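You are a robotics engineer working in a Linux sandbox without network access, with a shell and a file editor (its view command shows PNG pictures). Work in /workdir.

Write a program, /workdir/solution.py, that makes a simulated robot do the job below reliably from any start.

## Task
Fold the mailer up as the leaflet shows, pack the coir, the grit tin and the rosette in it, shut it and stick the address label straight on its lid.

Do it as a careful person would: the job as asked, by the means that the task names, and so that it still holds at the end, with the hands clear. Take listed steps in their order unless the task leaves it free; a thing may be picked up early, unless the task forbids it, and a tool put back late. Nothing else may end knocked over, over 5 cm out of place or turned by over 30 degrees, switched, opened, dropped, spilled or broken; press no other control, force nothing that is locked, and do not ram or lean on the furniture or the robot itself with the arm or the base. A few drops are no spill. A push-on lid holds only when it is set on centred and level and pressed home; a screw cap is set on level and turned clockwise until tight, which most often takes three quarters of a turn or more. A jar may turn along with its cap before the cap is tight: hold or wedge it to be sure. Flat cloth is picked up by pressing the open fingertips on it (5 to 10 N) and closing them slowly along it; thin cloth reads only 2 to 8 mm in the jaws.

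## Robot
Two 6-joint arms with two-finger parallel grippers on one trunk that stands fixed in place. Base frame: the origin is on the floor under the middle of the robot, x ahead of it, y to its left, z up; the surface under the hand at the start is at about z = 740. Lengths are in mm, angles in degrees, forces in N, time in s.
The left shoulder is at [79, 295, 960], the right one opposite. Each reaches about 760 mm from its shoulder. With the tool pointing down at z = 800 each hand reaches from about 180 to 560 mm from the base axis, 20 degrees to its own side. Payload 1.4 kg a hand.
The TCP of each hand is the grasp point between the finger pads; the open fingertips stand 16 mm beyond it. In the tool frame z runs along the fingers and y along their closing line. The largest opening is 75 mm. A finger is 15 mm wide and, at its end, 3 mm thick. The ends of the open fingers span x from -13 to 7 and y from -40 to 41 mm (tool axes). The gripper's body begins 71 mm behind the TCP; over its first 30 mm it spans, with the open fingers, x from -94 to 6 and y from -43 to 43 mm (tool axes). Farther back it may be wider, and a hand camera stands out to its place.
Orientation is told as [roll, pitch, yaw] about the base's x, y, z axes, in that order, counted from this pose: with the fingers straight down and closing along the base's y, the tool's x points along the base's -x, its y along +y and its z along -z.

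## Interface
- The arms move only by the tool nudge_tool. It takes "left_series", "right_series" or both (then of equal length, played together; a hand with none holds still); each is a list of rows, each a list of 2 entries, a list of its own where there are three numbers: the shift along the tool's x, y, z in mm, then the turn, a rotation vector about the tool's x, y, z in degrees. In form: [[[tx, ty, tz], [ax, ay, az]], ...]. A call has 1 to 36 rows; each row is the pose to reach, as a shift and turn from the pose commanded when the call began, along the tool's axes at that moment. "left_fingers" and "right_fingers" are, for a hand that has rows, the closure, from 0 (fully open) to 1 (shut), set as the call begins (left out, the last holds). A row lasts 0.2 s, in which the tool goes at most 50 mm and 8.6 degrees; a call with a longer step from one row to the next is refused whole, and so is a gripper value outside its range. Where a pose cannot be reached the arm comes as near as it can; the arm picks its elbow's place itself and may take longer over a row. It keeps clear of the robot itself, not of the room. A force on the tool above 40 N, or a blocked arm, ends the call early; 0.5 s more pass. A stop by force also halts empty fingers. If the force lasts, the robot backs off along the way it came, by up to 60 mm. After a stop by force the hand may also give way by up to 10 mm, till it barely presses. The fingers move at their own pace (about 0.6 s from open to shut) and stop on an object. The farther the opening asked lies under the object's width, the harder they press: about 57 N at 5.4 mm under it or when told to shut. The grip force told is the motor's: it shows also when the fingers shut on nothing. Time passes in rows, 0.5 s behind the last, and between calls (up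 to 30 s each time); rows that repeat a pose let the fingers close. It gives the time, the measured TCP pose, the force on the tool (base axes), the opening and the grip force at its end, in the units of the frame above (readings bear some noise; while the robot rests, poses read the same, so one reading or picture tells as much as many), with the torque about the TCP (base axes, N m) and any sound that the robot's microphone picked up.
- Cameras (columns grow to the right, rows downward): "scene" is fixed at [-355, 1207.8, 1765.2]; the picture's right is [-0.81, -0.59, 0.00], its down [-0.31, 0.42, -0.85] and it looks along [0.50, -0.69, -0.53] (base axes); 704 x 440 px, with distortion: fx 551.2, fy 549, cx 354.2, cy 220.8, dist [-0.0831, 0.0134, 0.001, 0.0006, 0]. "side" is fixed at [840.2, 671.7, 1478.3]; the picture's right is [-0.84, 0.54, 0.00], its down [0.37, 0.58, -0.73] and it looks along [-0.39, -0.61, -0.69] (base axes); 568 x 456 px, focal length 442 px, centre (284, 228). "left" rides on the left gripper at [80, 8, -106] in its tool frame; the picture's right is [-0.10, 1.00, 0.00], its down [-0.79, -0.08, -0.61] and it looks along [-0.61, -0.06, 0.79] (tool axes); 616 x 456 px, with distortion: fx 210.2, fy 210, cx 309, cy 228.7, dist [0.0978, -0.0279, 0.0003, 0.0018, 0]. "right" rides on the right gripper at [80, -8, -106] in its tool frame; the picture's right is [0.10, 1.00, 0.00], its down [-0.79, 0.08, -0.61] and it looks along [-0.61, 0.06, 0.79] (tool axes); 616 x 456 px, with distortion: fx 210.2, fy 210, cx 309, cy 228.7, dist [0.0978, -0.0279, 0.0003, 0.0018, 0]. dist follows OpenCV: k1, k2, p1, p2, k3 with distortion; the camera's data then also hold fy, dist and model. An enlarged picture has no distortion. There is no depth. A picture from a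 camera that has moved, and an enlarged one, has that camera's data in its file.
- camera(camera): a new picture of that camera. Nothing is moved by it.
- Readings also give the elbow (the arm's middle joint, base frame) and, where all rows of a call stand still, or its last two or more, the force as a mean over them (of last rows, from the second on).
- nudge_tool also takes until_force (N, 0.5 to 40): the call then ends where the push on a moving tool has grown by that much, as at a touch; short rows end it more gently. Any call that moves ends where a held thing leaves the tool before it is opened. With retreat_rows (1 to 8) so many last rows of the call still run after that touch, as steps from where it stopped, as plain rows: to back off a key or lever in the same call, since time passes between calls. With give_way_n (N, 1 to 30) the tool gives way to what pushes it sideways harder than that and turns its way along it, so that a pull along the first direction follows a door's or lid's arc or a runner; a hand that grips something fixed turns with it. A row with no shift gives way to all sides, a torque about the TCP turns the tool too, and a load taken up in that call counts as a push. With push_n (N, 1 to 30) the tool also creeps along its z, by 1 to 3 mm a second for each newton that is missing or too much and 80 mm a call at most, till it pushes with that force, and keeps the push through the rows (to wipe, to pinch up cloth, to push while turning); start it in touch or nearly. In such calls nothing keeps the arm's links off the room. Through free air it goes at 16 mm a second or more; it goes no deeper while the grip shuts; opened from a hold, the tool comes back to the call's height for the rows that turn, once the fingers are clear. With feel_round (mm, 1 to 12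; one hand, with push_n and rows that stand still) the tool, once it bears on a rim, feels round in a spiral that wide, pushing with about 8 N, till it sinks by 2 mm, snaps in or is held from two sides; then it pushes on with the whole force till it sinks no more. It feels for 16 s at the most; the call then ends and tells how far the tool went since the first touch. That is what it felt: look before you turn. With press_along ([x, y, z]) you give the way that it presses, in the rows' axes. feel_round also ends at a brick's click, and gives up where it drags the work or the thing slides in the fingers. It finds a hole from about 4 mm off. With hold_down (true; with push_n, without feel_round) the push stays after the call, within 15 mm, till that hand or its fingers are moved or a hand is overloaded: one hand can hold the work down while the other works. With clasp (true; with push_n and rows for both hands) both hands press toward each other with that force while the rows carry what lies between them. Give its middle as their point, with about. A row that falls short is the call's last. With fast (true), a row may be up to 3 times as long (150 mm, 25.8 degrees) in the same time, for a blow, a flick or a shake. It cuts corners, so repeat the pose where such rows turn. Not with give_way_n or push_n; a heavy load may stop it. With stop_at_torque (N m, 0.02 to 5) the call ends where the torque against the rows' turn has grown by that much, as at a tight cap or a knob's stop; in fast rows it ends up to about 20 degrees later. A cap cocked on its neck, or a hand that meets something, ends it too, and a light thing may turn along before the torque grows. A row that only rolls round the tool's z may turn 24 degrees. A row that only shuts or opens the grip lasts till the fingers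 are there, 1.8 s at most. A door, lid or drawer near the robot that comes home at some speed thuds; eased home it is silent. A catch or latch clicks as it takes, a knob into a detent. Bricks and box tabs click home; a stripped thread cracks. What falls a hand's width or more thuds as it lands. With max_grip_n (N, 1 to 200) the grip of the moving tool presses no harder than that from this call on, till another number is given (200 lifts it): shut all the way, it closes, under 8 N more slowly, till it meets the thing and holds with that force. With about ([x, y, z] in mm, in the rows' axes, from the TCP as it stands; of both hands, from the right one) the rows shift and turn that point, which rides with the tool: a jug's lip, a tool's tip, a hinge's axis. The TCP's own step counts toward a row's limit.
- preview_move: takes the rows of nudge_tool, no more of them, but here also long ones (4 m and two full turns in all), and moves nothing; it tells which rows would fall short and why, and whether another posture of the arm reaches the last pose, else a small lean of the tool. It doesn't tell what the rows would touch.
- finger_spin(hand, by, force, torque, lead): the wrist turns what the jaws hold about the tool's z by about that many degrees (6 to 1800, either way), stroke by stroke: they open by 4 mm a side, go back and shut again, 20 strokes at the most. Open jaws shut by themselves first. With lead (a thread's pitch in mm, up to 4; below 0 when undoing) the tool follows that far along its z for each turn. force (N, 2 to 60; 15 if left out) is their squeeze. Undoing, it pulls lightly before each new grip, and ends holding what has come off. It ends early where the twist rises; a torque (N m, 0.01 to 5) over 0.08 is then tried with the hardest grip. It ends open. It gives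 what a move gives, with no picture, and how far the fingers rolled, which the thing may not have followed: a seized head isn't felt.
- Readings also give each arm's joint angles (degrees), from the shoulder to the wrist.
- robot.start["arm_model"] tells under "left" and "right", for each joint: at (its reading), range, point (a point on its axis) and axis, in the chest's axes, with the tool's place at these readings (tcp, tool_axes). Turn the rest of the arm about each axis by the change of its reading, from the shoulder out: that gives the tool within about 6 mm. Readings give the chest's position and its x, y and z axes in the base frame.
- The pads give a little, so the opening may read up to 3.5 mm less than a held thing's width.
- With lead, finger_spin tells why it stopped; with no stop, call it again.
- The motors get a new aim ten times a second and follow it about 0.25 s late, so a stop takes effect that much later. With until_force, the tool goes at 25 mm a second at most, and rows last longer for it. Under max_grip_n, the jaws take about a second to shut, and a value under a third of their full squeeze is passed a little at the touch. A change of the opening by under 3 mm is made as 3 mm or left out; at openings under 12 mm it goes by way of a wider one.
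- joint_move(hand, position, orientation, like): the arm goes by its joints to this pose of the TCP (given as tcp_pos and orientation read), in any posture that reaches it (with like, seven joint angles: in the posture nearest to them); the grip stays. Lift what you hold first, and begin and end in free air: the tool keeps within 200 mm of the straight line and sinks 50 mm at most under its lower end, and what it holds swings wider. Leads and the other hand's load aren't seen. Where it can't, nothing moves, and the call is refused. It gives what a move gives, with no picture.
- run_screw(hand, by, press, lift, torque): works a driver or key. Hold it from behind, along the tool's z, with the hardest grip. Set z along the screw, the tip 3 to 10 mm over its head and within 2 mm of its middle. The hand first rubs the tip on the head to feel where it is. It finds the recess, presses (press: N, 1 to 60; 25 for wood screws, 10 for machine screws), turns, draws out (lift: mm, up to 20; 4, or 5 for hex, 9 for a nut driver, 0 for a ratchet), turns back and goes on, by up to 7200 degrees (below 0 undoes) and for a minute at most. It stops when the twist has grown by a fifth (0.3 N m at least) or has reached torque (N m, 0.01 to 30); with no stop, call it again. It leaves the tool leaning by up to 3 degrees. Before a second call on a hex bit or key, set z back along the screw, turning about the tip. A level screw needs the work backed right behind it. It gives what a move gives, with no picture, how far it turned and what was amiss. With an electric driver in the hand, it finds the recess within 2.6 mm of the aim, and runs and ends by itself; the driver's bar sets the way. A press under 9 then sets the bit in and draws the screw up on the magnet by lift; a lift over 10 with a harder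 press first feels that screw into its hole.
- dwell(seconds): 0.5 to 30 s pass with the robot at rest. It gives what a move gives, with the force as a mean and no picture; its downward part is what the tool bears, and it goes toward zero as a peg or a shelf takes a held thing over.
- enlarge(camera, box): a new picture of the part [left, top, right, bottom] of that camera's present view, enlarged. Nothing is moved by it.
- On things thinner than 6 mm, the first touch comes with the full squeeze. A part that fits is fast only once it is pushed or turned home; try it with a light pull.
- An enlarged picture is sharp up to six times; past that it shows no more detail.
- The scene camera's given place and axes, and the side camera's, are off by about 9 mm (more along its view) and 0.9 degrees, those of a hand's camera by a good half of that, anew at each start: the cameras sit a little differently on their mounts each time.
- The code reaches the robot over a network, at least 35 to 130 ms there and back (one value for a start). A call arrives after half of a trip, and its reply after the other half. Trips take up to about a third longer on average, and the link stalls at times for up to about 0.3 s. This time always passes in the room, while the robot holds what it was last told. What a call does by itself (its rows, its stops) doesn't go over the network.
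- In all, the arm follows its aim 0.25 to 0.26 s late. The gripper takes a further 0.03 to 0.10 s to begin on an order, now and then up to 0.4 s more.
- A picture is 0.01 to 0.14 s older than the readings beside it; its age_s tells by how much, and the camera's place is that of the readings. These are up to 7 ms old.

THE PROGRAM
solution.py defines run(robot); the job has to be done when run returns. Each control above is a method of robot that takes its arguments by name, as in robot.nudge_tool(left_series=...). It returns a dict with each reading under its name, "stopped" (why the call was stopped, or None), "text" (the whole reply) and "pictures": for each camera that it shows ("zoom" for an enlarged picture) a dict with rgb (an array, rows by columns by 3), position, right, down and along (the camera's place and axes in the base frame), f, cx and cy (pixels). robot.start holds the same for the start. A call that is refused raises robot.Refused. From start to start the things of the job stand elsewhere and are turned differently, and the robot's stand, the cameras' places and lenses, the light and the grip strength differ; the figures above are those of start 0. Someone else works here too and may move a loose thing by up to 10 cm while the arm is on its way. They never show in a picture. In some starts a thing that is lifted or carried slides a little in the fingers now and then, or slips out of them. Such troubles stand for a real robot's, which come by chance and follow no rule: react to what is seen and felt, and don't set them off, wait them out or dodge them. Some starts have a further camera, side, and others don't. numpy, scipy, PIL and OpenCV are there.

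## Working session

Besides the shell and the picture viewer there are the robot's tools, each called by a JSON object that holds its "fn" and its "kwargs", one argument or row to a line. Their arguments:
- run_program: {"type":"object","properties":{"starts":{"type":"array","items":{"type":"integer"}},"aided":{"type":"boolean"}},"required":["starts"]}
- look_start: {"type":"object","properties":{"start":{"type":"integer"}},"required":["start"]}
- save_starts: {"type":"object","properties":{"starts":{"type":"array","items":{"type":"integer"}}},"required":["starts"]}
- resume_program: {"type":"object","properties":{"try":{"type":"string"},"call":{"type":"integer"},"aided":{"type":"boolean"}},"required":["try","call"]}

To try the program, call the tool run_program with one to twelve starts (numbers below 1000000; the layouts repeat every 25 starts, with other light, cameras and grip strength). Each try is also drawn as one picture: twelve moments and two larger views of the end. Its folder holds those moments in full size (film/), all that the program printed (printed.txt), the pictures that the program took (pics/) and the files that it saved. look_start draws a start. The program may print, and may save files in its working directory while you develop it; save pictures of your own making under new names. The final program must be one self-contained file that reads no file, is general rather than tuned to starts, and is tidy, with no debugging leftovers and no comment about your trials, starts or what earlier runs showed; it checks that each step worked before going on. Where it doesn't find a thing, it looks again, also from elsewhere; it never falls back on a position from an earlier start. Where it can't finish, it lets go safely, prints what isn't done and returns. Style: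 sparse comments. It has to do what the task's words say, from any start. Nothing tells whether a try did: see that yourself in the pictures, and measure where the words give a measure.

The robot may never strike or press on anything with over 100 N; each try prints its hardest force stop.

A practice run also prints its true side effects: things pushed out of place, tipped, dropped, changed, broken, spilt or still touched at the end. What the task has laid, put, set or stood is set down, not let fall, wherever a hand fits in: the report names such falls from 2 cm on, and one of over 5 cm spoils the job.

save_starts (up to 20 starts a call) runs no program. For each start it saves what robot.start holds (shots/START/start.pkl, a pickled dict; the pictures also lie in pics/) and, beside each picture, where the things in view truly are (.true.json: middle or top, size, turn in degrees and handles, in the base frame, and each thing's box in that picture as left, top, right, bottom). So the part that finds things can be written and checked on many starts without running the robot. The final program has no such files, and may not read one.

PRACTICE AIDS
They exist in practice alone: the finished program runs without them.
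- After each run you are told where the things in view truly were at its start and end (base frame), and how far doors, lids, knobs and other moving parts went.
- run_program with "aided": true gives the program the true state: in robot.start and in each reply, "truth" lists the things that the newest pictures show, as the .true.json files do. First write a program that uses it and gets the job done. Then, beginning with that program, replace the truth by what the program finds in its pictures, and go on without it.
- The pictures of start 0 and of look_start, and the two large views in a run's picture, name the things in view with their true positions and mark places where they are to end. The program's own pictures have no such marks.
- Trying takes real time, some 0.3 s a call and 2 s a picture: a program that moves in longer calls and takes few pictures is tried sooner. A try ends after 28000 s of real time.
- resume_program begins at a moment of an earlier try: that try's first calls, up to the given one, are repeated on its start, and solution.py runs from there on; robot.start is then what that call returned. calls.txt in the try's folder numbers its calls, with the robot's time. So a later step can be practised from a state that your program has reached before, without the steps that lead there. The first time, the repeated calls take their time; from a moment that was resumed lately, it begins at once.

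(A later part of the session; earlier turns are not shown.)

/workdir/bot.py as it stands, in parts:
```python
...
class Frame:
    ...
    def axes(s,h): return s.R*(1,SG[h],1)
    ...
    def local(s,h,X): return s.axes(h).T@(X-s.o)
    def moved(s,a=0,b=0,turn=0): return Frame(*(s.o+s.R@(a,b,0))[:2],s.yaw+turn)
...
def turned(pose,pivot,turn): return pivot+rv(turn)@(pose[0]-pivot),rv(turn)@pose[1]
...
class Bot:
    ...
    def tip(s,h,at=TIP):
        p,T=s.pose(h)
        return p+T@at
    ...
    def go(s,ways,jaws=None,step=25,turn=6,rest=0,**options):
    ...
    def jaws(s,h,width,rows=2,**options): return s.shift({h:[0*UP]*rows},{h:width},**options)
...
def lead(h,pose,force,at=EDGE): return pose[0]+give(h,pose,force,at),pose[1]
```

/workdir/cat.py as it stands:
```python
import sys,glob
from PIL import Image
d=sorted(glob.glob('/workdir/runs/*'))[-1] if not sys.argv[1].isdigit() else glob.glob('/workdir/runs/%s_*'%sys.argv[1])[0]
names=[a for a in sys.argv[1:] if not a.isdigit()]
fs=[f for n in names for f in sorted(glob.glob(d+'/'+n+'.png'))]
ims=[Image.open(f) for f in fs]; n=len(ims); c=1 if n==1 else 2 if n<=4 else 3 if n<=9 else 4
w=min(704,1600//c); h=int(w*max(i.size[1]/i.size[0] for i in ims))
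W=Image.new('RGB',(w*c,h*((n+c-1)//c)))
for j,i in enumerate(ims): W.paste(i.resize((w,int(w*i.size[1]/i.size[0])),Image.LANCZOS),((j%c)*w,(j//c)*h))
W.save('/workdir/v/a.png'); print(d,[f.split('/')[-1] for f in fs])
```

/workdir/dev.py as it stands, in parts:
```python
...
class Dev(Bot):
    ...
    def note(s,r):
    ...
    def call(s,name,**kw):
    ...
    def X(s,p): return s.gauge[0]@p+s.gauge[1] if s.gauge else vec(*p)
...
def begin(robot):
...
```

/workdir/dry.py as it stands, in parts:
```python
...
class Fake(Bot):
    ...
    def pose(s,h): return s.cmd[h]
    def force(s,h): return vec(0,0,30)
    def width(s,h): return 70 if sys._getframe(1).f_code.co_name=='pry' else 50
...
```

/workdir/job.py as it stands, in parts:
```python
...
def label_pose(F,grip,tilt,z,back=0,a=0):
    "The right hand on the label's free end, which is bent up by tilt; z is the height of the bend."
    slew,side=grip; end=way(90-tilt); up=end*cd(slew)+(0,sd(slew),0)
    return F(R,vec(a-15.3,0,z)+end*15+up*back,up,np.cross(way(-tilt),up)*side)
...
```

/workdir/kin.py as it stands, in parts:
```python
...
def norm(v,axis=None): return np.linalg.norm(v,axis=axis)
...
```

```bash
cd /workdir && python3 cat.py 121 'a?.png'; for r in 122 130 137 136 127 128; do echo "== $r"; cat runs/${r}_*/solution.py | tail -12; ./lg $r | tail -32; done
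```

```text
== 122
    P=lambda a,z,e=50,back=0: F(R,(a-back*cd(e),0,z+back*sd(e)),vec(-cd(e),0,sd(e)),0)
    B.travel({R:P(-32,75,50,70)},{R:46}); B.settle(R); s('near','a1'); B.pic(R,'b1')
    B.go({R:P(-32,75)},step=10,rest=1); B.settle(R); s('in','a2'); B.pic(R,'b2')
    B.jaws(R,0,rows=4); s('shut','a3')
    mark(B,'pinched')
    B.go({R:P(-29,90)},step=5,rest=1); s('up','a4')
    B.go({R:P(-22,110)},step=5,rest=1); s('up','a5')
    B.go({R:P(-12,135)},step=5,rest=1); s('up','a6')
    B.go({R:P(-5,160)},step=5,rest=1); s('up','a7')
    B.go({R:P(-5,190)},step=5,rest=1); s('up','a8'); B.pic(R,'b3')
    B.go({R:P(30,190,30)},step=15,rest=1); s('up','a9'); B.pic(R,'b4')
    mark(B,'peeled')
near [-77.   0. 128.] F [-4. -0. -2.] w45.8 label [ 0.  0. 75.] -100.0 0 [814.0, 816.0] [100.0, 92.0, 0.0] True [412.0, -327.0, 777.0]
in [-32.   0.  75.] F [-3. -2.  0.] w45.8 label [ 0.  0. 75.] -100.0 0 [814.0, 816.0] [100.0, 92.0, 0.0] True [412.0, -327.0, 777.0]
    #396 stopped in row 2 (right hand): the force on the tool passed its limit at 111 N (the readings are from after the stop); the command
shut [-28.   6.  82.] F [-6. -1.  5.] w0.3 label [ 1.  1. 86.] -99.0 0 [814.0, 839.0] [100.0, 92.0, 0.0] True [412.0, -327.0, 777.0]
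== pinched /397 t=724
up [-30.   1.  87.] F [ 12.  -2. -10.] w0.3 label [-2.  0. 87.] -98.0 0 [814.0, 839.0] [100.0, 92.0, 0.0] True [409.0, -326.0, 777.0]
up [-44.   1.  90.] F [  6.  -1. -20.] w0.3 label [-19.  -1.  88.] -97.0 0 [814.0, 841.0] [100.0, 92.0, 0.0] True [393.0, -320.0, 778.0]
up [-36.   1. 109.] F [  5.   1. -20.] w0.3 label [-13.  -2. 102.] -96.0 11 [823.0, 861.0] [100.0, 92.0, 0.0] True [391.0, -319.0, 788.0]
up [-32.   0. 130.] F [  5.   2. -22.] w0.3 label [-12.  -3. 115.] -95.0 24 [829.0, 881.0] [100.0, 92.0, 0.0] True [383.0, -316.0, 798.0]
up [-42.  -1. 150.] F [  3.   1. -26.] w0.3 label [-26.  -5. 125.] -96.0 47 [828.0, 902.0] [100.0, 92.0, 0.0] True [348.0, -310.0, 810.0]
up [ 25.  -3. 180.] F [-1. -0.  4.] w0.3 label [ 51.  -6. 162.] -98.0 34 [875.0, 929.0] [100.0, 92.0, 0.0] True [396.0, -312.0, 799.0]
== peeled /411 t=738
411 738.2 s camera
== 130
from job import *
def run(robot):
    sys.stdout=open('log.txt','w',buffering=1)
    B=pickle.load(open(glob.glob('/workdir/ck/724.*')[0],'rb')); B.robot=robot; B.last=robot.start; B.note(robot.start)
    c=B.X((375,-320,815)); F=Frame(c[0],c[1],-10)
    def s(tag,z=None):
        t=B.th['address label']; f=B.th['label feeder']; print(tag,F.local(R,B.tip(R)).round(),'F',B.force(R).round(),'w%.1f'%B.width(R),'label',F.local(R,B.X(t['centre'])).round(),t['yaw'],t['tilt'],t['foot_top_z'],'address label' in B.fresh,f['centre'],f['tilt'],f['foot_top_z'])
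        if z: B.pic(R,z)
    P=lambda a,z,e=50,back=0: F(R,(a-back*cd(e),0,z+back*sd(e)),vec(-cd(e),0,sd(e)),0)
    B.cmd[R]=P(-5,190); s('start')
    for i in range(1,15):
        B.go({R:P(-5+2.5*i,190,50-20*i/14)},step=15,rest=2); s(i,'b%x'%i)
start [-42.  -1. 150.] F [  2.   1. -26.] w0.3 label [-26.  -5. 125.] -96.0 47 [828.0, 902.0] True [348.0, -310.0, 810.0] 47 [740.0, 880.0]
1 [-42.  -1. 150.] F [  8.   3. -15.] w0.3 label [-26.  -5. 125.] -96.0 47 [828.0, 902.0] True [348.0, -310.0, 810.0] 47 [740.0, 881.0]
2 [-39.  -2. 151.] F [  6.   1. -12.] w0.3 label [-22.  -5. 125.] -96.0 49 [828.0, 902.0] True [350.0, -310.0, 811.0] 49 [740.0, 882.0]
3 [-35.  -2. 151.] F [  5.   2. -10.] w0.3 label [-19.  -5. 125.] -96.0 50 [827.0, 902.0] True [352.0, -310.0, 811.0] 50 [740.0, 882.0]
4 [-33.  -1. 150.] F [ 4.  5. -5.] w0.3 label [-16.  -6. 124.] -96.0 52 [826.0, 902.0] True [353.0, -310.0, 811.0] 52 [740.0, 882.0]
5 [  2.  -2. 180.] F [4. 2. 1.] w0.3 label [ 22.  -6. 156.] -97.0 48 [861.0, 931.0] True [300.0, -306.0, 777.0] 0 [740.0, 815.0]
6 [  6.  -2. 182.] F [-1.  1.  3.] w0.3 label [ 27.  -5. 159.] -98.0 46 [865.0, 933.0] True [300.0, -306.0, 777.0] 0 [740.0, 815.0]
7 [  7.  -2. 181.] F [-1.  0.  3.] w0.3 label [ 30.  -5. 159.] -98.0 45 [865.0, 932.0] True [300.0, -306.0, 777.0] 0 [740.0, 815.0]
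8 [ 11.  -2. 181.] F [-1. -0.  3.] w0.3 label [ 33.  -5. 159.] -98.0 43 [866.0, 931.0] True [300.0, -306.0, 777.0] 0 [740.0, 815.0]
9 [ 12.  -2. 181.] F [-1. -1.  3.] w0.3 label [ 36.  -5. 160.] -97.0 42 [868.0, 932.0] True [300.0, -306.0, 777.0] 0 [740.0, 815.0]
10 [ 15.  -2. 181.] F [-0. -0.  3.] w0.3 label [ 39.  -4. 160.] -98.0 41 [869.0, 932.0] True [300.0, -306.0, 777.0] 0 [740.0, 815.0]
11 [ 18.  -2. 181.] F [-1. -0.  4.] w0.3 label [ 42.  -5. 161.] -97.0 40 [871.0, 932.0] True [300.0, -306.0, 777.0] 0 [740.0, 815.0]
12 [ 20.  -2. 180.] F [-1. -1.  3.] w0.3 label [ 45.  -5. 160.] -98.0 38 [871.0, 930.0] True [300.0, -306.0, 777.0] 0 [740.0, 815.0]
13 [ 23.  -3. 180.] F [ 1. -0.  3.] w0.3 label [ 48.  -5. 160.] -98.0 37 [871.0, 929.0] True [300.0, -306.0, 777.0] 0 [740.0, 815.0]
14 [ 26.  -2. 180.] F [-1. -1.  4.] w0.3 label [ 51.  -6. 161.] -98.0 36 [873.0, 929.0] True [300.0, -306.0, 777.0] 0 [740.0, 815.0]
434 757.4 s camera
== 137
import sys; sys.path.insert(0,'/workdir')
from dev import *
from job import *
def run(robot):
    B=begin(robot); t=B.th['address label']; F=Frame(*B.X(t['centre'])[:2],t['yaw']+90+logR(B.gauge[0])[2]); M=B.truth()
    park(B,L,R); drag(B,M,Frame(420,10,30),0,75,70,20); park(B,L,R); M=B.truth(); mark(B,'turned')
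    B.grip=peel(B,F); mark(B,'peeled')
    if B.width(R)>.1: stick(B,M,B.grip); mark(B,'stuck')
(12, 110, 16) [-40. -14. 117.] th 11.6 F [ 0.  4. -4.] w0.3 label [ -9. -14. 114.] -100.0 11 [845.0, 863.0] True [406.0, -318.0] M [   7.  -409.4] -87.0
up [-36.  -2. 162.] th 34.2 F [ 1.  4. -2.] w0.3 label [ -8.  -2. 155.] -100.0 12 [879.0, 912.0] True [406.0, -318.0] M [   7.  -409.4] -87.0
== peeled /423 t=760
    #424 right hand out of reach, approached as far as the .. (row 6: joint 4 at its end (1 is at the shoulder); short by 36.0 mm and 1.0 degrees)
over [-83. 226. 153.] th 34.6 F [-3. -7.  2.] w0.3 label [-57. 229. 145.] -93.0 12 [868.0, 903.0] True [406.0, -318.0] M [0. 0.] -87.0
    #427 right hand out of reach, approached as far as the .. (row 3: joint 4 at its end (1 is at the shoulder); short by 5.0 mm and 0.0 degrees)
80 [-81. 221. 151.] th 34.6 F [-2. -8.  2.] w0.3 label [-55. 226. 143.] -93.0 12 [865.0, 901.0] True [406.0, -318.0] M [0. 0.] -87.0
    #428 right hand out of reach, approached as far as the .. (row 3: joint 4 at its end (1 is at the shoulder); short by 5.0 mm and 0.0 degrees)
74 [-79. 215. 148.] th 34.4 F [-3. -8.  1.] w0.3 label [-53. 221. 140.] -93.0 12 [863.0, 898.0] True [406.0, -318.0] M [0. 0.] -87.0
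    #429 right hand out of reach, approached as far as the .. (row 3: joint 4 at its end (1 is at the shoulder); short by 6.0 mm and 0.0 degrees)
70 [-75. 208. 146.] th 34.4 F [-2. -8.  2.] w0.3 label [-49. 213. 138.] -92.0 12 [860.0, 897.0] True [406.0, -318.0] M [0. 0.] -87.0
    #431 right hand out of reach, approached as far as the .. (row 3: joint 4 at its end (1 is at the shoulder); short by 6.0 mm and 0.0 degrees)
0.33 [-73. 203. 144.] th 34.6 F [-2. -8.  2.] w0.3 label [-47. 207. 136.] -92.0 13 [857.0, 895.0] True [406.0, -318.0] M [-28.7  50.6] -63.0
    #432 right hand out of reach, approached as far as the .. (row 3: joint 4 at its end (1 is at the shoulder); short by 5.0 mm and 0.0 degrees)
0.66 [-71. 197. 142.] th 34.8 F [-2. -9.  1.] w0.3 label [-45. 201. 134.] -91.0 13 [855.0, 893.0] True [406.0, -318.0] M [-28.7  50.6] -63.0
    #433 right hand out of reach, approached as far as the .. (row 3: joint 4 at its end (1 is at the shoulder); short by 5.0 mm and 0.0 degrees)
1 [-69. 193. 139.] th 35.3 F [-3. -8.  2.] w0.3 label [-43. 196. 131.] -91.0 13 [852.0, 890.0] True [406.0, -318.0] M [-28.7  50.6] -63.0
held [ 23. -17.   2.] th 35.3 F [ 5. -3.  8.] w0.0 label [-43. 195. 131.] -91.0 12 [853.0, 890.0] True [406.0, -318.0] M [-43.   55.8] -62.0
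open [-70. 192. 139.] th 35.3 F [1. 0. 1.] w12.2 label [-55. 194. 110.] -87.0 62 [808.0, 891.0] True [406.0, -318.0] M [-43.   55.8] -62.0
    #448 right hand out of reach, approached as far as the .. (row 2: joint 4 at its end (1 is at the shoulder); short by 6.0 mm and 0.0 degrees)
5 [-69. 189. 138.] th 35.7 F [ 0. -2.  2.] w12.2 label [-54. 190. 110.] -86.0 61 [808.0, 891.0] True [406.0, -318.0] M [-43.   55.8] -62.0
    #449 right hand out of reach, approached as far as the .. (row 2: joint 4 at its end (1 is at the shoulder); short by 6.0 mm and 0.0 degrees)
10 [-67. 185. 135.] th 35.4 F [-2. -6.  1.] w12.2 label [-51. 186. 107.] -86.0 56 [807.0, 888.0] True [406.0, -318.0] M [-43.   55.8] -62.0
    #450 right hand out of reach, approached as far as the .. (row 2: joint 4 at its end (1 is at the shoulder); short by 7.0 mm and 0.0 degrees)
15 [-66. 182. 136.] th 36.0 F [-0. -4.  0.] w12.2 label [-51. 184. 107.] -86.0 56 [807.0, 887.0] True [406.0, -318.0] M [-43.   55.8] -62.0
    #451 right hand out of reach, approached as far as the .. (row 2: joint 4 at its end (1 is at the shoulder); short by 6.0 mm and 0.0 degrees)
22 [-64. 177. 133.] th 35.5 F [ -2. -10.   1.] w12.2 label [-47. 178. 106.] -86.0 52 [807.0, 885.0] True [406.0, -318.0] M [-43.   55.8] -62.0
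    #452 right hand out of reach, approached as far as the .. (row 2: joint 4 at its end (1 is at the shoulder); short by 6.0 mm and 0.0 degrees)
40 [-65. 175. 133.] th 36.1 F [-4. -9.  2.] w12.2 label [-48. 176. 106.] -86.0 51 [808.0, 884.0] True [406.0, -318.0] M [-43.   55.8] -62.0
free [28. -6. 62.] th 36.1 F [ 0.  0. -3.] w0.0 label [-48. 176. 106.] -86.0 51 [808.0, 883.0] True [406.0, -318.0] M [-43.   55.8] -62.0
== stuck /455 t=796
455 795.7 s enlarge
== 136
import sys; sys.path.insert(0,'/workdir')
from dev import *
from job import *
def run(robot):
    B=begin(robot); t=B.th['address label']; F=Frame(*B.X(t['centre'])[:2],t['yaw']+90+logR(B.gauge[0])[2]); M=B.truth()
    park(B,L,R); drag(B,M,Frame(430,0,30),0,75,70); park(B,L,R); M=B.truth(); mark(B,'turned')
    B.grip=peel(B,F); mark(B,'peeled')
    if B.width(R)>.1: stick(B,M,B.grip); mark(B,'stuck')
    #418 right hand out of reach, approached as far as the .. (row 3: joint 4 at its end (1 is at the shoulder); short by 6.0 mm and 1.0 degrees)
80 [-34.  46.  94.] th 41.5 F [ -3. -13. -10.] w0.3 label [-12.  59.  89.] -100.0 3 [817.0, 842.0] True [478.0, 16.0] M [  1.6 -87. ] -22.0
    #419 right hand out of reach, approached as far as the .. (row 3: joint 4 at its end (1 is at the shoulder); short by 6.0 mm and 1.0 degrees)
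74 [-38.  44.  91.] th 41.6 F [  1.   0. -13.] w0.3 label [-16.  58.  86.] -100.0 0 [815.0, 837.0] True [476.0, 17.0] M [  1.6 -88. ] -22.0
    #420 right hand out of reach, approached as far as the .. (row 2: joint 4 at its end (1 is at the shoulder); short by 4.0 mm and 0.0 degrees)
70 [-36.  41.  95.] th 41.0 F [ -2. -10.  -8.] w0.3 label [-14.  56.  90.] -100.0 3 [817.0, 842.0] True [476.0, 20.0] M [  2.7 -89. ] -21.0
    #422 right hand out of reach, approached as far as the .. (row 2: joint 4 at its end (1 is at the shoulder); short by 5.0 mm and 1.0 degrees)
0.33 [-36.  40.  95.] th 40.9 F [-0. -6. -7.] w0.3 label [-14.  54.  90.] -101.0 3 [817.0, 842.0] True [476.0, 20.0] M [  2.7 -89. ] -21.0
    #423 right hand out of reach, approached as far as the .. (row 2: joint 4 at its end (1 is at the shoulder); short by 5.0 mm and 1.0 degrees)
0.66 [-36.  40.  96.] th 40.9 F [ 2. -4. -8.] w0.3 label [-14.  54.  90.] -100.0 3 [817.0, 843.0] True [477.0, 20.0] M [  2.7 -90. ] -21.0
    #424 right hand out of reach, approached as far as the .. (row 2: joint 4 at its end (1 is at the shoulder); short by 5.0 mm and 1.0 degrees)
1 [-36.  39.  97.] th 41.2 F [ 3. -3. -8.] w0.3 label [-13.  53.  91.] -99.0 3 [817.0, 844.0] True [477.0, 20.0] M [  2.8 -91. ] -21.0
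    #426 left hand out of reach, approached as far as the a..(row 2: the arm would meet the other arm; short by 17.0 mm and 5.0 degrees)
    #427 left hand out of reach, approached as far as the a..(row 1: the arm would meet the other arm; short by 19.0 mm and 6.0 degrees)
    #428 left hand out of reach, approached as far as the a..(row 1: the arm would meet the robot's body; short by 0.0 mm and 0.0 degrees)
    #430 left hand out of reach, approached as far as the a..(row 1: the arm would meet the other arm; short by 5.0 mm and 0.0 degrees)
    #431 left hand out of reach, approached as far as the a..(row 1: the arm would meet the other arm; short by 5.0 mm and 0.0 degrees)
held [-129. -208.  170.] th 41.1 F [-2.  0.  2.] w0.0 label [-14.  52.  90.] -99.0 4 [817.0, 844.0] True [477.0, 21.0] M [  2.8 -91. ] -20.0
open [-22.  39. 124.] th 36.8 F [ 0. -1. -3.] w13.3 label [-20.  50.  75.] -102.0 0 [814.0, 816.0] True [472.0, 23.0] M [  2.8 -92. ] -20.0
    #434 right hand out of reach, approached as far as the .. (row 1: the arm would meet the other arm; short by 5.0 mm and 1.0 degrees)
5 [-22.  39. 124.] th 36.8 F [ 1. -0. -3.] w13.3 label [-20.  50.  75.] -102.0 0 [814.0, 816.0] True [472.0, 23.0] M [  2.8 -92. ] -20.0
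    #435 right hand out of reach, approached as far as the .. (row 1: the arm would meet the other arm; short by 5.0 mm and 0.0 degrees)
10 [-22.  39. 125.] th 36.8 F [-1. -1. -3.] w13.3 label [-20.  50.  75.] -102.0 0 [814.0, 816.0] True [472.0, 23.0] M [  2.8 -92. ] -20.0
    #436 right hand out of reach, approached as far as the .. (row 1: joint 4 at its end (1 is at the shoulder); short by 5.0 mm and 0.0 degrees)
15 [-22.  39. 125.] th 36.7 F [-0. -0. -2.] w13.3 label [-20.  50.  75.] -102.0 0 [814.0, 816.0] True [472.0, 23.0] M [  2.8 -92. ] -20.0
    #437 right hand out of reach, approached as far as the .. (row 1: joint 4 at its end (1 is at the shoulder); short by 5.0 mm and 0.0 degrees)
22 [-22.  39. 125.] th 36.7 F [-0.  1. -2.] w13.3 label [-20.  50.  75.] -102.0 0 [814.0, 816.0] True [472.0, 23.0] M [  2.8 -92. ] -20.0
    #438 right hand out of reach, approached as far as the .. (row 1: joint 4 at its end (1 is at the shoulder); short by 5.0 mm and 0.0 degrees)
40 [-22.  39. 125.] th 36.7 F [ 1.  0. -2.] w13.3 label [-20.  50.  75.] -102.0 0 [814.0, 816.0] True [472.0, 23.0] M [  2.8 -92. ] -20.0
free [-132. -209.  224.] th 37.1 F [-1.  0. -3.] w0.0 label [-20.  50.  75.] -102.0 0 [814.0, 816.0] True [472.0, 23.0] M [  2.8 -92. ] -20.0
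== stuck /441 t=780
441 780.5 s enlarge
== 127
    P=lambda a,z,e=27,back=0: F(R,(a-back*cd(e),0,z+back*sd(e)),vec(-cd(e),0,sd(e)),180)
    B.travel({R:P(-60,130,40)},{R:40}); B.travel({R:P(-30,82,27,35)}); B.settle(R); s('near')
    cam=B.shot(R).view(B.err); im=cam.rgb.copy()
    for u in cam.px(np.array([F.o+F.R@(a,b,75) for a in (-46,46) for b in (-50,50)])): cv2.circle(im,tuple(u.round().astype(int)),1,(255,0,0))
    Image.fromarray(im).save('a0.png')
    B.go({R:P(-30,82)},step=10,rest=1); B.settle(R); s('in','a1')
    B.go({R:P(-30,82)},{R:16},rest=2); s('16')
    B.go({R:P(-30,82)},{R:0},rest=5); s('shut','a2')
    mark(B,'pinched')
    for i,f in enumerate((2,4,6,8,10,12,14,17,20,24)):
        B.go({R:lead(R,P(-30,82),F.R@(-f,0,0),TIP)},step=4,turn=4,rest=2); s(f,"b%d"%i)
    mark(B,'peeled')
near [-61.   0.  99.] F [-2.  1.  4.] w40.2 label [ 0.  0. 75.] -79.0 0 [814.0, 816.0] True [539.0, -282.0, 777.0] 0
in [-29.  -0.  82.] F [ 0. -2.  4.] w40.2 label [ 0.  0. 75.] -79.0 0 [814.0, 816.0] True [539.0, -282.0, 777.0] 0
16 [-30.  -0.  81.] F [ 0. -1.  4.] w16.0 label [ 0.  0. 79.] -79.0 0 [814.0, 823.0] True [539.0, -282.0, 777.0] 0
shut [-30.  -0.  81.] F [-1. -0.  1.] w0.4 label [ 0.  0. 82.] -79.0 0 [814.0, 830.0] True [539.0, -282.0, 777.0] 0
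== pinched /40 t=51
2 [-31.  -0.  80.] F [ 0. -1.  5.] w0.4 label [ 0.  0. 82.] -79.0 0 [814.0, 829.0] True [539.0, -282.0, 777.0] 0
4 [-30.  -1.  79.] F [ 0. -3.  6.] w0.4 label [ 0.  0. 82.] -79.0 0 [814.0, 829.0] True [539.0, -282.0, 777.0] 0
6 [-31.  -1.  79.] F [ 4. -2.  4.] w0.4 label [ 0.  0. 82.] -79.0 0 [814.0, 829.0] True [539.0, -282.0, 777.0] 0
8 [-31.  -1.  79.] F [ 8. -1.  2.] w0.4 label [ 0.  0. 82.] -79.0 0 [814.0, 829.0] True [539.0, -282.0, 777.0] 0
10 [-31.  -1.  79.] F [ 8. -2.  3.] w0.4 label [ 0.  0. 81.] -79.0 0 [814.0, 829.0] True [539.0, -282.0, 777.0] 0
12 [-32.  -2.  78.] F [ 7. -3.  3.] w0.4 label [ 0.  0. 81.] -79.0 0 [814.0, 828.0] True [539.0, -282.0, 777.0] 0
14 [-33.  -2.  78.] F [ 7. -3.  4.] w0.4 label [-1. -0. 81.] -79.0 0 [814.0, 828.0] True [539.0, -282.0, 777.0] 0
17 [-33.  -2.  77.] F [ 7. -4.  4.] w0.4 label [-1. -0. 81.] -79.0 0 [814.0, 828.0] True [539.0, -282.0, 777.0] 0
20 [-34.  -2.  76.] F [10. -3.  4.] w0.4 label [-1. -0. 81.] -79.0 0 [814.0, 828.0] True [539.0, -282.0, 777.0] 0
24 [-35.  -2.  76.] F [14. -1.  3.] w0.4 label [-1. -0. 81.] -79.0 0 [814.0, 827.0] True [538.0, -282.0, 777.0] 0
== peeled /60 t=66
60 66.0 s camera
== 128
from job import *
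def run(robot):
    B=begin(robot); F=B.F
    def s(tag,z=None):
        t=B.th['address label']; f=B.th['label feeder']; print(tag,F.local(R,B.tip(R)).round(),'F',B.force(R).round(),'w%.1f'%B.width(R),'label',F.local(R,B.X(t['centre'])).round(),t['yaw'],t['tilt'],t['foot_top_z'],'address label' in B.fresh,f['centre'],f['tilt'])
        if z: B.pic(R,z)
    P=lambda a,z,e=27,back=0: F(R,(a-back*cd(e),0,z+back*sd(e)),vec(-cd(e),0,sd(e)),180)
    for i,f in enumerate((4,8,12,16,20,25,30,35,40,50,60,70)):
        B.go({R:P(-30,82+f)},step=4,turn=4,rest=2); s(f,"b%x"%i)
        if B.th['label feeder']['tilt']>3: break
    B.call('dwell',seconds=10); s('wait')
    mark(B,'peeled')
4 [-30.   0.  81.] F [ 5. -1. -6.] w0.4 label [ 0.  0. 82.] -79.0 0 [814.0, 830.0] True [539.0, -282.0, 777.0] 0
8 [-31.   1.  82.] F [ 10.   1. -10.] w0.4 label [-1. -0. 82.] -79.0 0 [814.0, 830.0] True [538.0, -282.0, 777.0] 0
12 [-32.   1.  82.] F [ 10.   2. -11.] w0.4 label [-2. -0. 82.] -79.0 0 [814.0, 831.0] True [537.0, -282.0, 777.0] 0
16 [-33.   1.  83.] F [ 11.   3. -13.] w0.4 label [-4.  0. 83.] -79.0 0 [814.0, 831.0] True [536.0, -283.0, 777.0] 0
20 [-36.   1.  83.] F [  8.   3. -12.] w0.4 label [-6. -0. 83.] -79.0 0 [814.0, 832.0] True [533.0, -283.0, 777.0] 0
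25 [-38.   1.  84.] F [  8.   1. -14.] w0.4 label [-9.  0. 83.] -79.0 0 [814.0, 832.0] True [530.0, -284.0, 777.0] 0
30 [-41.   1.  84.] F [  8.   1. -15.] w0.4 label [-12.  -0.  83.] -80.0 0 [814.0, 833.0] True [527.0, -285.0, 777.0] 0
35 [-44.   0.  85.] F [  5.   1. -20.] w0.4 label [-15.  -1.  84.] -80.0 0 [814.0, 833.0] True [524.0, -285.0, 777.0] 0
40 [-47.   1.  86.] F [  7.   2. -21.] w0.4 label [-18.  -0.  84.] -80.0 0 [814.0, 834.0] True [521.0, -286.0, 777.0] 0
50 [-48.   1.  93.] F [  5.   2. -22.] w0.4 label [-20.   0.  90.] -80.0 4 [819.0, 842.0] True [517.0, -287.0, 782.0] 4
wait [-48.   1.  93.] F [  5.   1. -19.] w0.4 label [-20.   0.  91.] -80.0 4 [819.0, 842.0] True [516.0, -287.0, 782.0] 4
== peeled /61 t=78
61 78.3 s dwellTraceback (most recent call last):
  File "/workdir/cat.py", line 7, in <module>
    w=min(704,1600//c); h=int(w*max(i.size[1]/i.size[0] for i in ims))
                                ~~~^^^^^^^^^^^^^^^^^^^^^^^^^^^^^^^^^^
ValueError: max() iterable argument is empty
```

View /workdir/v/a.png

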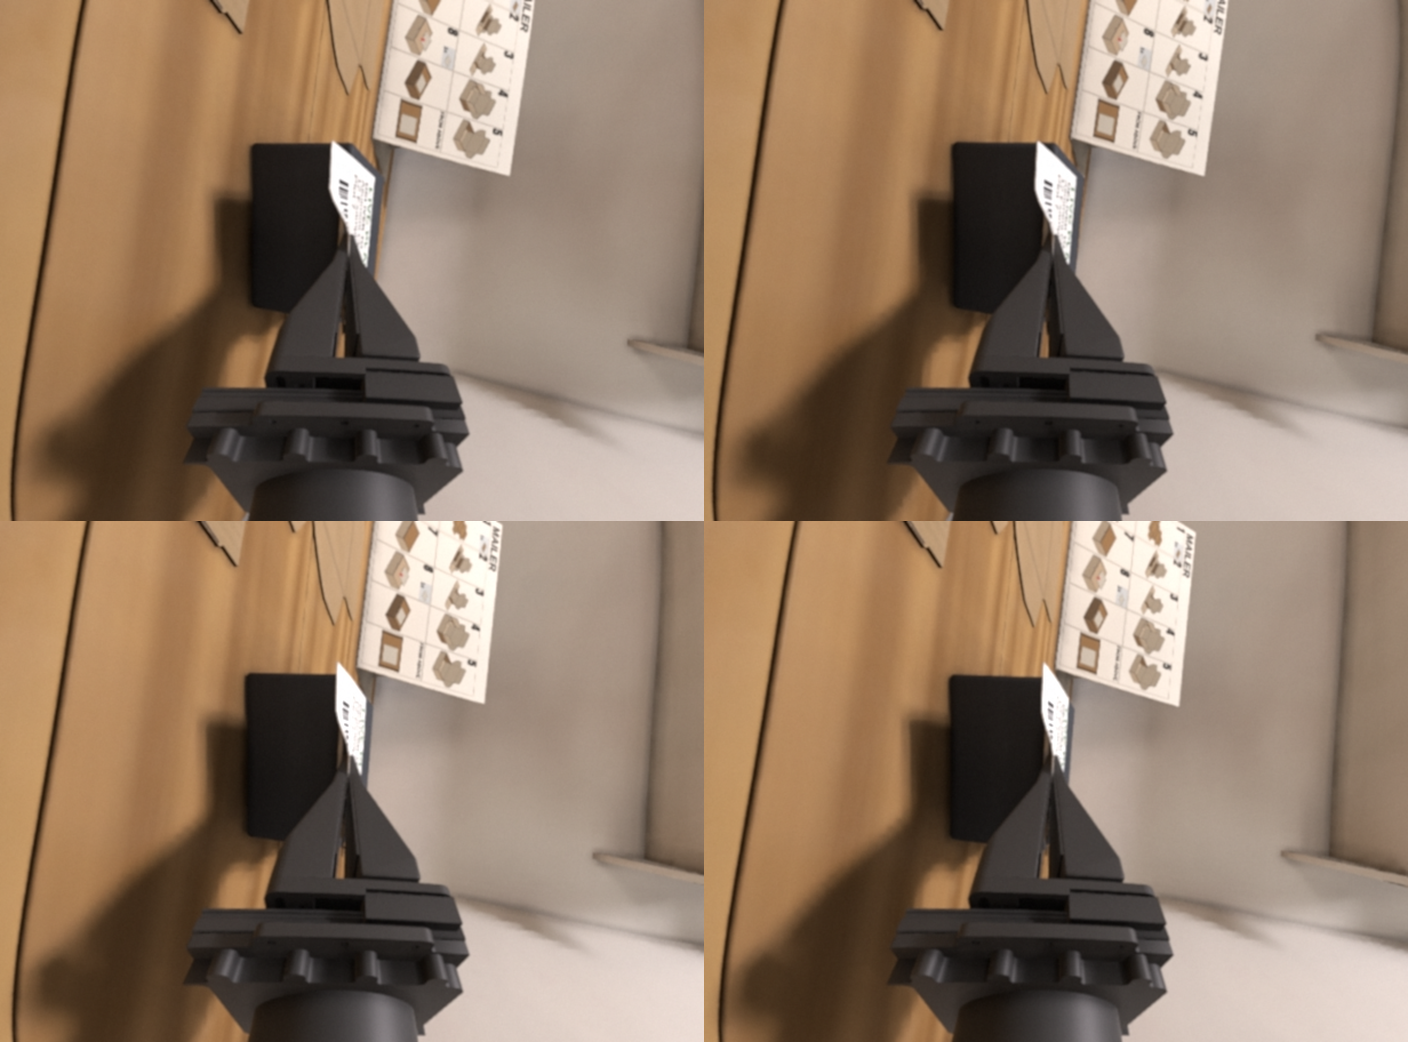

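```bash
cd /workdir && ./lg 158 | tail -22; ./lg 137 | head -24; sed -n 455,470p runs/158_start13/calls.txt; cat cat.py
```

```text
== turn_box /447 t=788
(30, 1) [410.   0. 740.] 0 -25.0
== peel /447 t=788
448 park:5 go L -51 214 169 F 4 1 0 w26.5 R -57 216 172 F 5 0 0 w0
449 park:6 trav L -86 289 172 F -3 -1 -3 w26.5 R -91 305 178 F -6 -1 -2 w0
450 close_in:88 trav R 66 303 171 F -8 1 -1 w30
451 close_in:88 trav R 66 302 167 F -1 0 2 w30
452 SPY label err [-2.6 -0.6] r0.6 [503.0, -289.0, 815.0] 0
456 peel:355 trav R 64 318 131 F 0 0 3 w30 lab 2 0 75 r-2 t0 [814.0, 816.0]
457 peel:355 trav R 65 315 86 F -2 -2 4 w30
458 peel:355 sett R 66 315 87 F 0 -1 1 w30
459 peel:355 go R 82 300 78 F 1 1 4 w30
460 peel:355 sett R 80 300 78 F 1 2 4 w30
461 peel:356 jaws R 80 300 78 F -2 0 4 w14
462 peel:356 jaws R 80 299 79 F 2 1 3 w0.4 lab 2 0 78 r-2 t0 [814.0, 822.0]
463 peel:358 go R 79 301 79 F 10 -5 0 w0.4
464 peel:358 go R 75 304 79 F 12 -8 -5 w0.4 lab -1 -2 78 r-2 t0 [814.0, 822.0]
465 peel:358 go R 72 307 80 F 7 -6 -4 w0.4 lab -7 -5 78 r-2 t0 [814.0, 822.0]
466 peel:358 go R 69 309 82 F 7 -4 -20 w0.4 lab -10 -6 78 r-2 t0 [814.0, 823.0]
FAILED the label does not come off
  ALL front 89 | back 91 | lid 91 | tuck 91 | left front ear 90 | left back ear 90 | left wing 89 | left outer 90 | left top 83 | left inner 97 | right front ear 90 | right back ear 90 | right wing 89 | right outer 90 | right top 86 | right inner 93 | M [387.3
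468 811.1 s camera
drag l [14 80 70] F [ 6 -1  7] w0  M 59 39 r-28 t0
drag l [-1 76 70] F [ 7 -3  8] w0  M 59 39 r-28 t0
up l [-12  77 131] F [-1  0 -2] w0  M 59 39 r-28 t0
== turned /400 t=738
(-50, -1) -0.4628411850367993
near [-41. -20.  85.] th 25.1 F [-0. -4.  4.] w30.1 label [ 0.  0. 75.] -100.0 0 [814.0, 816.0] True [412.0, -327.0] M [   7.  -409.4] -87.0
in [-30.   0.  78.] th 12.2 F [ 1.  1. -2.] w30.1 label [ 0.  0. 75.] -100.0 0 [814.0, 816.0] True [412.0, -327.0] M [   7.  -409.4] -87.0
shut [-31.  -0.  80.] th 11.9 F [-1. -4.  3.] w0.3 label [ 0.  0. 78.] -100.0 0 [814.0, 822.0] True [412.0, -326.0] M [   7.  -409.4] -87.0
== pinched /417 t=752
(11, 77, 5) [-31.  -3.  80.] th 10.2 F [  4. -11.   1.] w0.3 label [-0. -1. 78.] -100.0 0 [814.0, 821.0] True [411.0, -326.0] M [   7.  -409.4] -87.0
(10, 80, 10) [-35.  -7.  79.] th 9.3 F [  5. -10.  -2.] w0.3 label [-5. -5. 78.] -101.0 0 [814.0, 822.0] True [408.0, -321.0] M [   7.  -409.4] -87.0
(9, 85, 14) [-39. -12.  89.] th 8.9 F [ 1. -5.  1.] w0.3 label [ -9. -12.  87.] -101.0 13 [816.0, 838.0] True [406.0, -318.0] M [   7.  -409.4] -87.0
(9, 95, 16) [-42. -13.  98.] th 9.0 F [ 1.  2. -4.] w0.3 label [-11. -11.  96.] -100.0 13 [825.0, 846.0] True [406.0, -318.0] M [   7.  -409.4] -87.0
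(12, 110, 16) [-40. -14. 117.] th 11.6 F [ 0.  4. -4.] w0.3 label [ -9. -14. 114.] -100.0 11 [845.0, 863.0] True [406.0, -318.0] M [   7.  -409.4] -87.0
up [-36.  -2. 162.] th 34.2 F [ 1.  4. -2.] w0.3 label [ -8.  -2. 155.] -100.0 12 [879.0, 912.0] True [406.0, -318.0] M [   7.  -409.4] -87.0
== peeled /423 t=760
    #424 right hand out of reach, approached as far as the .. (row 6: joint 4 at its end (1 is at the shoulder); short by 36.0 mm and 1.0 degrees)
over [-83. 226. 153.] th 34.6 F [-3. -7.  2.] w0.3 label [-57. 229. 145.] -93.0 12 [868.0, 903.0] True [406.0, -318.0] M [0. 0.] -87.0
    #427 right hand out of reach, approached as far as the .. (row 3: joint 4 at its end (1 is at the shoulder); short by 5.0 mm and 0.0 degrees)
80 [-81. 221. 151.] th 34.6 F [-2. -8.  2.] w0.3 label [-55. 226. 143.] -93.0 12 [865.0, 901.0] True [406.0, -318.0] M [0. 0.] -87.0
    #428 right hand out of reach, approached as far as the .. (row 3: joint 4 at its end (1 is at the shoulder); short by 5.0 mm and 0.0 degrees)
74 [-79. 215. 148.] th 34.4 F [-3. -8.  1.] w0.3 label [-53. 221. 140.] -93.0 12 [863.0, 898.0] True [406.0, -318.0] M [0. 0.] -87.0
    #429 right hand out of reach, approached as far as the .. (row 3: joint 4 at its end (1 is at the shoulder); short by 6.0 mm and 0.0 degrees)
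70 [-75. 208. 146.] th 34.4 F [-2. -8.  2.] w0.3 label [-49. 213. 138.] -92.0 12 [860.0, 897.0] True [406.0, -318.0] M [0. 0.] -87.0
455 794.3 s preview_move
456 797.7 s nudge_tool
457 799.3 s nudge_tool
458 800.3 s nudge_tool
459 802.1 s nudge_tool
460 803.1 s nudge_tool
461 804.2 s nudge_tool
462 805.8 s nudge_tool
463 807.0 s nudge_tool
464 808.2 s nudge_tool
465 809.4 s nudge_tool
466 810.8 s nudge_tool
467 810.9 s camera
468 811.1 s camera
import sys,glob
from PIL import Image
d=sorted(glob.glob('/workdir/runs/*'))[-1] if not sys.argv[1].isdigit() else glob.glob('/workdir/runs/%s_*'%sys.argv[1])[0]
names=[a for a in sys.argv[1:] if not a.isdigit()]
fs=[f for n in names for f in sorted(glob.glob(d+'/'+n+'.png'))]
ims=[Image.open(f) for f in fs]; n=len(ims); c=1 if n==1 else 2 if n<=4 else 3 if n<=9 else 4
w=min(704,1600//c); h=int(w*max(i.size[1]/i.size[0] for i in ims))
W=Image.new('RGB',(w*c,h*((n+c-1)//c)))
for j,i in enumerate(ims): W.paste(i.resize((w,int(w*i.size[1]/i.size[0])),Image.LANCZOS),((j%c)*w,(j//c)*h))
W.save('/workdir/v/a.png'); print(d,[f.split('/')[-1] for f in fs])
```

```bash
cd /workdir && cat > xl.py <<'E'
from dev import *
from job import *
def setup(robot,grip=(30,1)):
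    B=begin(robot); t=B.th['address label']; F=Frame(*B.X(t['centre'])[:2],t['yaw']+90)
    def now():
        f=B.th['label feeder']; G=Frame(*B.X(f['centre'])[:2],f['yaw']+90); return G.moved(-37)
    def P(tilt,z=75,back=0,a=0,roll=0,yaw=0,b=0):
        G=now(); pose=label_pose(G.moved(0,b),grip,tilt,z,back,a)
        return turned(pose,G.o+G.R@(-15.3,0,75),G.R@(roll,0,yaw))
    def s(tag):
        t=B.th['address label']; f=B.th['label feeder']; n=F.R.T@B.pose(R)[1][:,1]; n*=np.sign(n[2]); rel=rv(-UP*(f['yaw']+90))@(vec(*t['centre'])-f['centre'])
        print(tag,now().local(R,B.tip(R)).round(),'th %.0f roll %.0f'%tuple(np.degrees(np.arctan(n[:2]/n[2]))),'F',(F.axes(R).T@B.force(R)).round(),'M',(F.R.T@B.last['right_moment']).round(1),'w%.1f'%B.width(R),'rel',rel.round(),t['yaw']-f['yaw'],t['tilt'],t['foot_top_z'],f['centre'],f['yaw'],B.stop or '')
    B.call=lambda name,**kw: (lambda r:(B.note(r),r)[1])(Bot.call(B,name,**kw))
    return B,F,P,s
E
cat > solution.py <<'E'
import sys; sys.path.insert(0,'/workdir')
from xl import *
def run(robot):
    B,F,P,s=setup(robot); s('start')
    def probe(tag,**k):
        B.go({R:P(12,84)},step=10,rest=2,**k); s(tag); B.go({R:P(12,75)},step=10,rest=1)
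    probe('plain')
    B.jaws(R,0,4,max_grip_n=10); s('soft'); probe('soft 10')
    B.jaws(R,0,4,max_grip_n=3); probe('soft 3')
    B.jaws(R,4,8,max_grip_n=200); s('open'); probe('open 4')
    for z in (85,90,95,100): B.go({R:P(20,z)},step=10,rest=2); s(z)
    B.go({R:P(12,75)},step=10,rest=1); B.jaws(R,0,6); probe('again')
E
```

```text
(no output)
```

{"fn": "resume_program", "kwargs": {
  "try": "158_start13",
  "call": 462,
  "aided": true
}}

```text
start 13: the program ran to its end; ended at 833 s after 19 calls; force stops 0; side effects: parcel label is still touched; picture: runs/160_start13/film.png
truly, at the start (base frame, mm): mailer middle [409.0, 68.0, 741.0], turned -92.0 degrees; coir middle [368.0, 440.0, 760.0], turned 103.0 degrees; mailer inside top [413.0, 68.0, 743.0], turned -92.0 degrees; grit tin middle [451.0, 459.0, 760.0], turned 103.0 degrees; rosette middle [533.0, 477.0, 766.0], turned 103.0 degrees; address label middle [503.0, -289.0, 815.0], turned -79.0 degrees; label feeder middle [539.0, -282.0, 777.0], turned -79.0 degrees; mailer right inner wall middle [403.0, -145.0, 741.0], turned to 0.0 degrees (shut 90.0, open 0.0); goods board middle [451.0, 459.0, 744.0], turned 103.0 degrees; mailer right wall top middle [404.0, -107.0, 741.0], turned to 0.0 degrees (shut 90.0, open 0.0); mailer right front ear middle [308.0, -58.0, 741.0], turned to -0.0 degrees (shut 90.0, open 0.0); mailer right outer wall middle [405.0, -70.0, 741.0], turned to 0.0 degrees (shut 90.0, open 0.0); mailer right back ear middle [502.0, -63.0, 741.0], turned to 0.0 degrees (shut 90.0, open 0.0); mailer left inner wall middle [415.0, 281.0, 741.0], turned to 0.0 degrees (shut 90.0, open 0.0)
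truly, at the end (base frame, mm): address label middle [503.0, -289.0, 818.0], turned -79.0 degrees; label feeder middle [539.0, -282.0, 777.0], turned -79.0 degrees; mailer right wall top middle [395.0, -95.0, 811.0], turned to 86.3 degrees (shut 90.0, open 0.0); mailer right outer wall middle [395.0, -98.0, 776.0], turned to 89.6 degrees (shut 90.0, open 0.0); mailer right inner wall middle [395.0, -91.0, 777.0], turned to 93.1 degrees (shut 90.0, open 0.0); mailer right lid wing middle [395.0, -87.0, 782.0], turned to 89.2 degrees (shut 90.0, open 0.0); mailer left wall top middle [398.0, 105.0, 811.0], turned to 82.7 degrees (shut 90.0, open 0.0); mailer left outer wall middle [398.0, 109.0, 776.0], turned to 89.6 degrees (shut 90.0, open 0.0); mailer left inner wall middle [398.0, 102.0, 777.0], turned to 96.7 degrees (shut 90.0, open 0.0); mailer left lid wing middle [398.0, 97.0, 782.0], turned to 89.2 degrees (shut 90.0, open 0.0); goods board middle [451.0, 459.0, 744.0], turned 103.0 degrees; mailer back wall middle [460.0, 4.0, 776.0], turned to 91.1 degrees (shut 90.0, open 0.0); mailer lid middle [397.0, 5.0, 808.0], turned to 91.0 degrees (shut 90.0, open 0.0); mailer front wall middle [332.0, 6.0, 776.0], turned to 89.3 degrees (shut 90.0, open 0.0); mailer tuck flap middle [336.0, 6.0, 775.0], turned to 91.0 degrees (shut 90.0, open 0.0)
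truly, parts that move: mailer right inner wall turns from 90 (shut) to 0 (open) degrees: 0 at the start, 0 to 93.1 on the way, 93.1 at the end; mailer right wall top turns from 90 (shut) to 0 (open) degrees: 0 at the start, 0 to 86.3 on the way, 86.3 at the end; mailer right front ear turns from 90 (shut) to 0 (open) degrees: -0 at the start, -0 to -0 on the way, -0 at the end; mailer right outer wall turns from 90 (shut) to 0 (open) degrees: 0 at the start, 0 to 89.6 on the way, 89.6 at the end; mailer right back ear turns from 90 (shut) to 0 (open) degrees: 0 at the start, 0 to 0 on the way, 0 at the end; mailer left inner wall turns from 90 (shut) to 0 (open) degrees: 0 at the start, 0 to 96.7 on the way, 96.7 at the end; mailer right lid wing turns from 90 (shut) to 0 (open) degrees: 89.2 at the start, 89.2 to 89.2 on the way, 89.2 at the end; mailer left wall top turns from 90 (shut) to 0 (open) degrees: 82.7 at the start, 82.7 to 82.7 on the way, 82.7 at the end
```

```bash
cd /workdir && ./lg
```

```text
older /workdir/ck/787.8_347.0_223.3.pkl
start [-33.   2.  79.] th 12 roll 1 F [1. 2. 3.] M [0.2 0.  0.5] w0.4 rel [-37.  -0.  41.] 0.0 0 [814.0, 822.0] [539.0, -282.0, 777.0] -79.0 
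plain [-31.   0.  80.] th 13 roll 0 F [ 5.  3. -9.] M [0.  0.  0.5] w0.4 rel [-37.  -0.  41.] 0.0 0 [814.0, 823.0] [539.0, -282.0, 777.0] -79.0 
soft [-32.  -0.  78.] th 12 roll 0 F [-6. -1.  6.] M [-0.2  0.1 -0.5] w0.4 rel [-37.  -0.  41.] 0.0 0 [814.0, 822.0] [539.0, -282.0, 777.0] -79.0 
soft 10 [-32.   0.  80.] th 13 roll 0 F [  3.   2. -12.] M [-0.1  0.1  0.4] w0.4 rel [-37.  -0.  41.] 0.0 0 [814.0, 823.0] [539.0, -282.0, 777.0] -79.0 
soft 3 [-32.   0.  80.] th 13 roll 0 F [  3.   2. -12.] M [-0.  -0.   0.5] w0.4 rel [-37.  -0.  41.] 0.0 0 [814.0, 823.0] [539.0, -282.0, 777.0] -79.0 
open [-32.   0.  80.] th 12 roll 0 F [-0.  1.  0.] M [ 0.  -0.   0.1] w4.7 rel [-37.  -0.  41.] 0.0 0 [814.0, 822.0] [539.0, -282.0, 777.0] -79.0 
open 4 [-31.  -0.  83.] th 13 roll -0 F [-1.  1. -2.] M [-0.   0.1 -0.1] w4.7 rel [-37.  -0.  43.] 0.0 0 [814.0, 826.0] [539.0, -282.0, 777.0] -79.0 
85 [-29.   2.  83.] th 20 roll 1 F [ 1. -1. -7.] M [-0.1 -0.  -0.1] w3.9 rel [-37.  -0.  46.] 0.0 0 [814.0, 831.0] [539.0, -282.0, 777.0] -79.0 
90 [-30.   2.  85.] th 21 roll 0 F [ 5.  1. -6.] M [-0.  0.  0.] w4.3 rel [-37.  -0.  46.] 0.0 0 [814.0, 832.0] [539.0, -282.0, 777.0] -79.0 
95 [-30.   2.  87.] th 23 roll -0 F [  6.   1. -12.] M [-0.  0.  0.] w4.7 rel [-37.  -0.  47.] 0.0 0 [814.0, 833.0] [539.0, -282.0, 777.0] -79.0 
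100 [-30.   3.  88.] th 24 roll -0 F [  6.   1. -16.] M [-0.   0.1  0. ] w5.1 rel [-37.  -0.  47.] 0.0 0 [814.0, 834.0] [539.0, -282.0, 777.0] -79.0 
again [-30.   1.  80.] th 13 roll 0 F [  3.   2. -10.] M [-0.1  0.   0.5] w0.4 rel [-37.  -0.  41.] 0.0 0 [814.0, 823.0] [539.0, -282.0, 777.0] -79.0 
481 832.7 s nudge_tool
```

```bash
cd /workdir && cat > solution.py <<'E'
import sys; sys.path.insert(0,'/workdir')
from xl import *
def run(robot):
    B,F,P,s=setup(robot); s('start')
    def free(): t=B.th['address label']; f=B.th['label feeder']; rel=rv(-UP*(f['yaw']+90))@(vec(*t['centre'])-f['centre']); return norm(rel[:2]-(-37,0))>2.5 or t['foot_top_z'][0]>f['foot_top_z'][1]+1
    def go(tag,pose,**k):
        B.go({R:pose},step=6,turn=4,rest=3,**k); s(tag)
        return free()
    for th in (20,28,25,22,20,18,16,14,12,10,8):
        if go(th,lead(R,P(th),F.R@(-8,0,1),TIP)): return
    for yaw in (3,6,10,0,-3,-6,-10,0):
        if go('yaw %d'%yaw,P(14,77,1,yaw=yaw)): return
    for roll in (3,6,10,0,-3,-6,-10,0):
        if go('roll %d'%roll,P(14,77,1,roll=roll)): return
    for b in (8,16,-8,-16,0):
        if go('b %d'%b,P(14,77,1,b=b)): return
E
```

```text
(no output)
```

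{"fn": "resume_program", "kwargs": {
  "try": "158_start13",
  "call": 462,
  "aided": true
}}

```text
start 13: the program ran to its end; ended at 855 s after 32 calls; force stops 0; side effects: parcel label is still touched; picture: runs/161_start13/film.png
truly, at the start (base frame, mm): mailer middle [409.0, 68.0, 741.0], turned -92.0 degrees; coir middle [368.0, 440.0, 760.0], turned 103.0 degrees; mailer inside top [413.0, 68.0, 743.0], turned -92.0 degrees; grit tin middle [451.0, 459.0, 760.0], turned 103.0 degrees; rosette middle [533.0, 477.0, 766.0], turned 103.0 degrees; address label middle [503.0, -289.0, 815.0], turned -79.0 degrees; label feeder middle [539.0, -282.0, 777.0], turned -79.0 degrees; mailer right inner wall middle [403.0, -145.0, 741.0], turned to 0.0 degrees (shut 90.0, open 0.0); goods board middle [451.0, 459.0, 744.0], turned 103.0 degrees; mailer right wall top middle [404.0, -107.0, 741.0], turned to 0.0 degrees (shut 90.0, open 0.0); mailer right front ear middle [308.0, -58.0, 741.0], turned to -0.0 degrees (shut 90.0, open 0.0); mailer right outer wall middle [405.0, -70.0, 741.0], turned to 0.0 degrees (shut 90.0, open 0.0); mailer right back ear middle [502.0, -63.0, 741.0], turned to 0.0 degrees (shut 90.0, open 0.0); mailer left inner wall middle [415.0, 281.0, 741.0], turned to 0.0 degrees (shut 90.0, open 0.0)
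truly, at the end (base frame, mm): address label middle [500.0, -290.0, 819.0], turned -79.0 degrees; label feeder middle [536.0, -283.0, 777.0], turned -79.0 degrees; mailer right wall top middle [395.0, -95.0, 811.0], turned to 86.3 degrees (shut 90.0, open 0.0); mailer right outer wall middle [395.0, -98.0, 776.0], turned to 89.6 degrees (shut 90.0, open 0.0); mailer right inner wall middle [395.0, -91.0, 777.0], turned to 93.1 degrees (shut 90.0, open 0.0); mailer right lid wing middle [395.0, -87.0, 782.0], turned to 89.2 degrees (shut 90.0, open 0.0); mailer left wall top middle [398.0, 105.0, 811.0], turned to 82.7 degrees (shut 90.0, open 0.0); mailer left outer wall middle [398.0, 109.0, 776.0], turned to 89.6 degrees (shut 90.0, open 0.0); mailer left inner wall middle [398.0, 102.0, 777.0], turned to 96.7 degrees (shut 90.0, open 0.0); mailer left lid wing middle [398.0, 97.0, 782.0], turned to 89.2 degrees (shut 90.0, open 0.0); goods board middle [451.0, 459.0, 744.0], turned 103.0 degrees; mailer back wall middle [460.0, 4.0, 776.0], turned to 91.1 degrees (shut 90.0, open 0.0); mailer lid middle [397.0, 5.0, 808.0], turned to 91.0 degrees (shut 90.0, open 0.0); mailer front wall middle [332.0, 6.0, 776.0], turned to 89.3 degrees (shut 90.0, open 0.0); mailer tuck flap middle [336.0, 6.0, 775.0], turned to 91.0 degrees (shut 90.0, open 0.0)
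truly, parts that move: mailer right inner wall turns from 90 (shut) to 0 (open) degrees: 0 at the start, 0 to 93.1 on the way, 93.1 at the end; mailer right wall top turns from 90 (shut) to 0 (open) degrees: 0 at the start, 0 to 86.3 on the way, 86.3 at the end; mailer right front ear turns from 90 (shut) to 0 (open) degrees: -0 at the start, -0 to -0 on the way, -0 at the end; mailer right outer wall turns from 90 (shut) to 0 (open) degrees: 0 at the start, 0 to 89.6 on the way, 89.6 at the end; mailer right back ear turns from 90 (shut) to 0 (open) degrees: 0 at the start, 0 to 0 on the way, 0 at the end; mailer left inner wall turns from 90 (shut) to 0 (open) degrees: 0 at the start, 0 to 96.7 on the way, 96.7 at the end; mailer right lid wing turns from 90 (shut) to 0 (open) degrees: 89.2 at the start, 89.2 to 89.2 on the way, 89.2 at the end; mailer left wall top turns from 90 (shut) to 0 (open) degrees: 82.7 at the start, 82.7 to 82.7 on the way, 82.7 at the end
```

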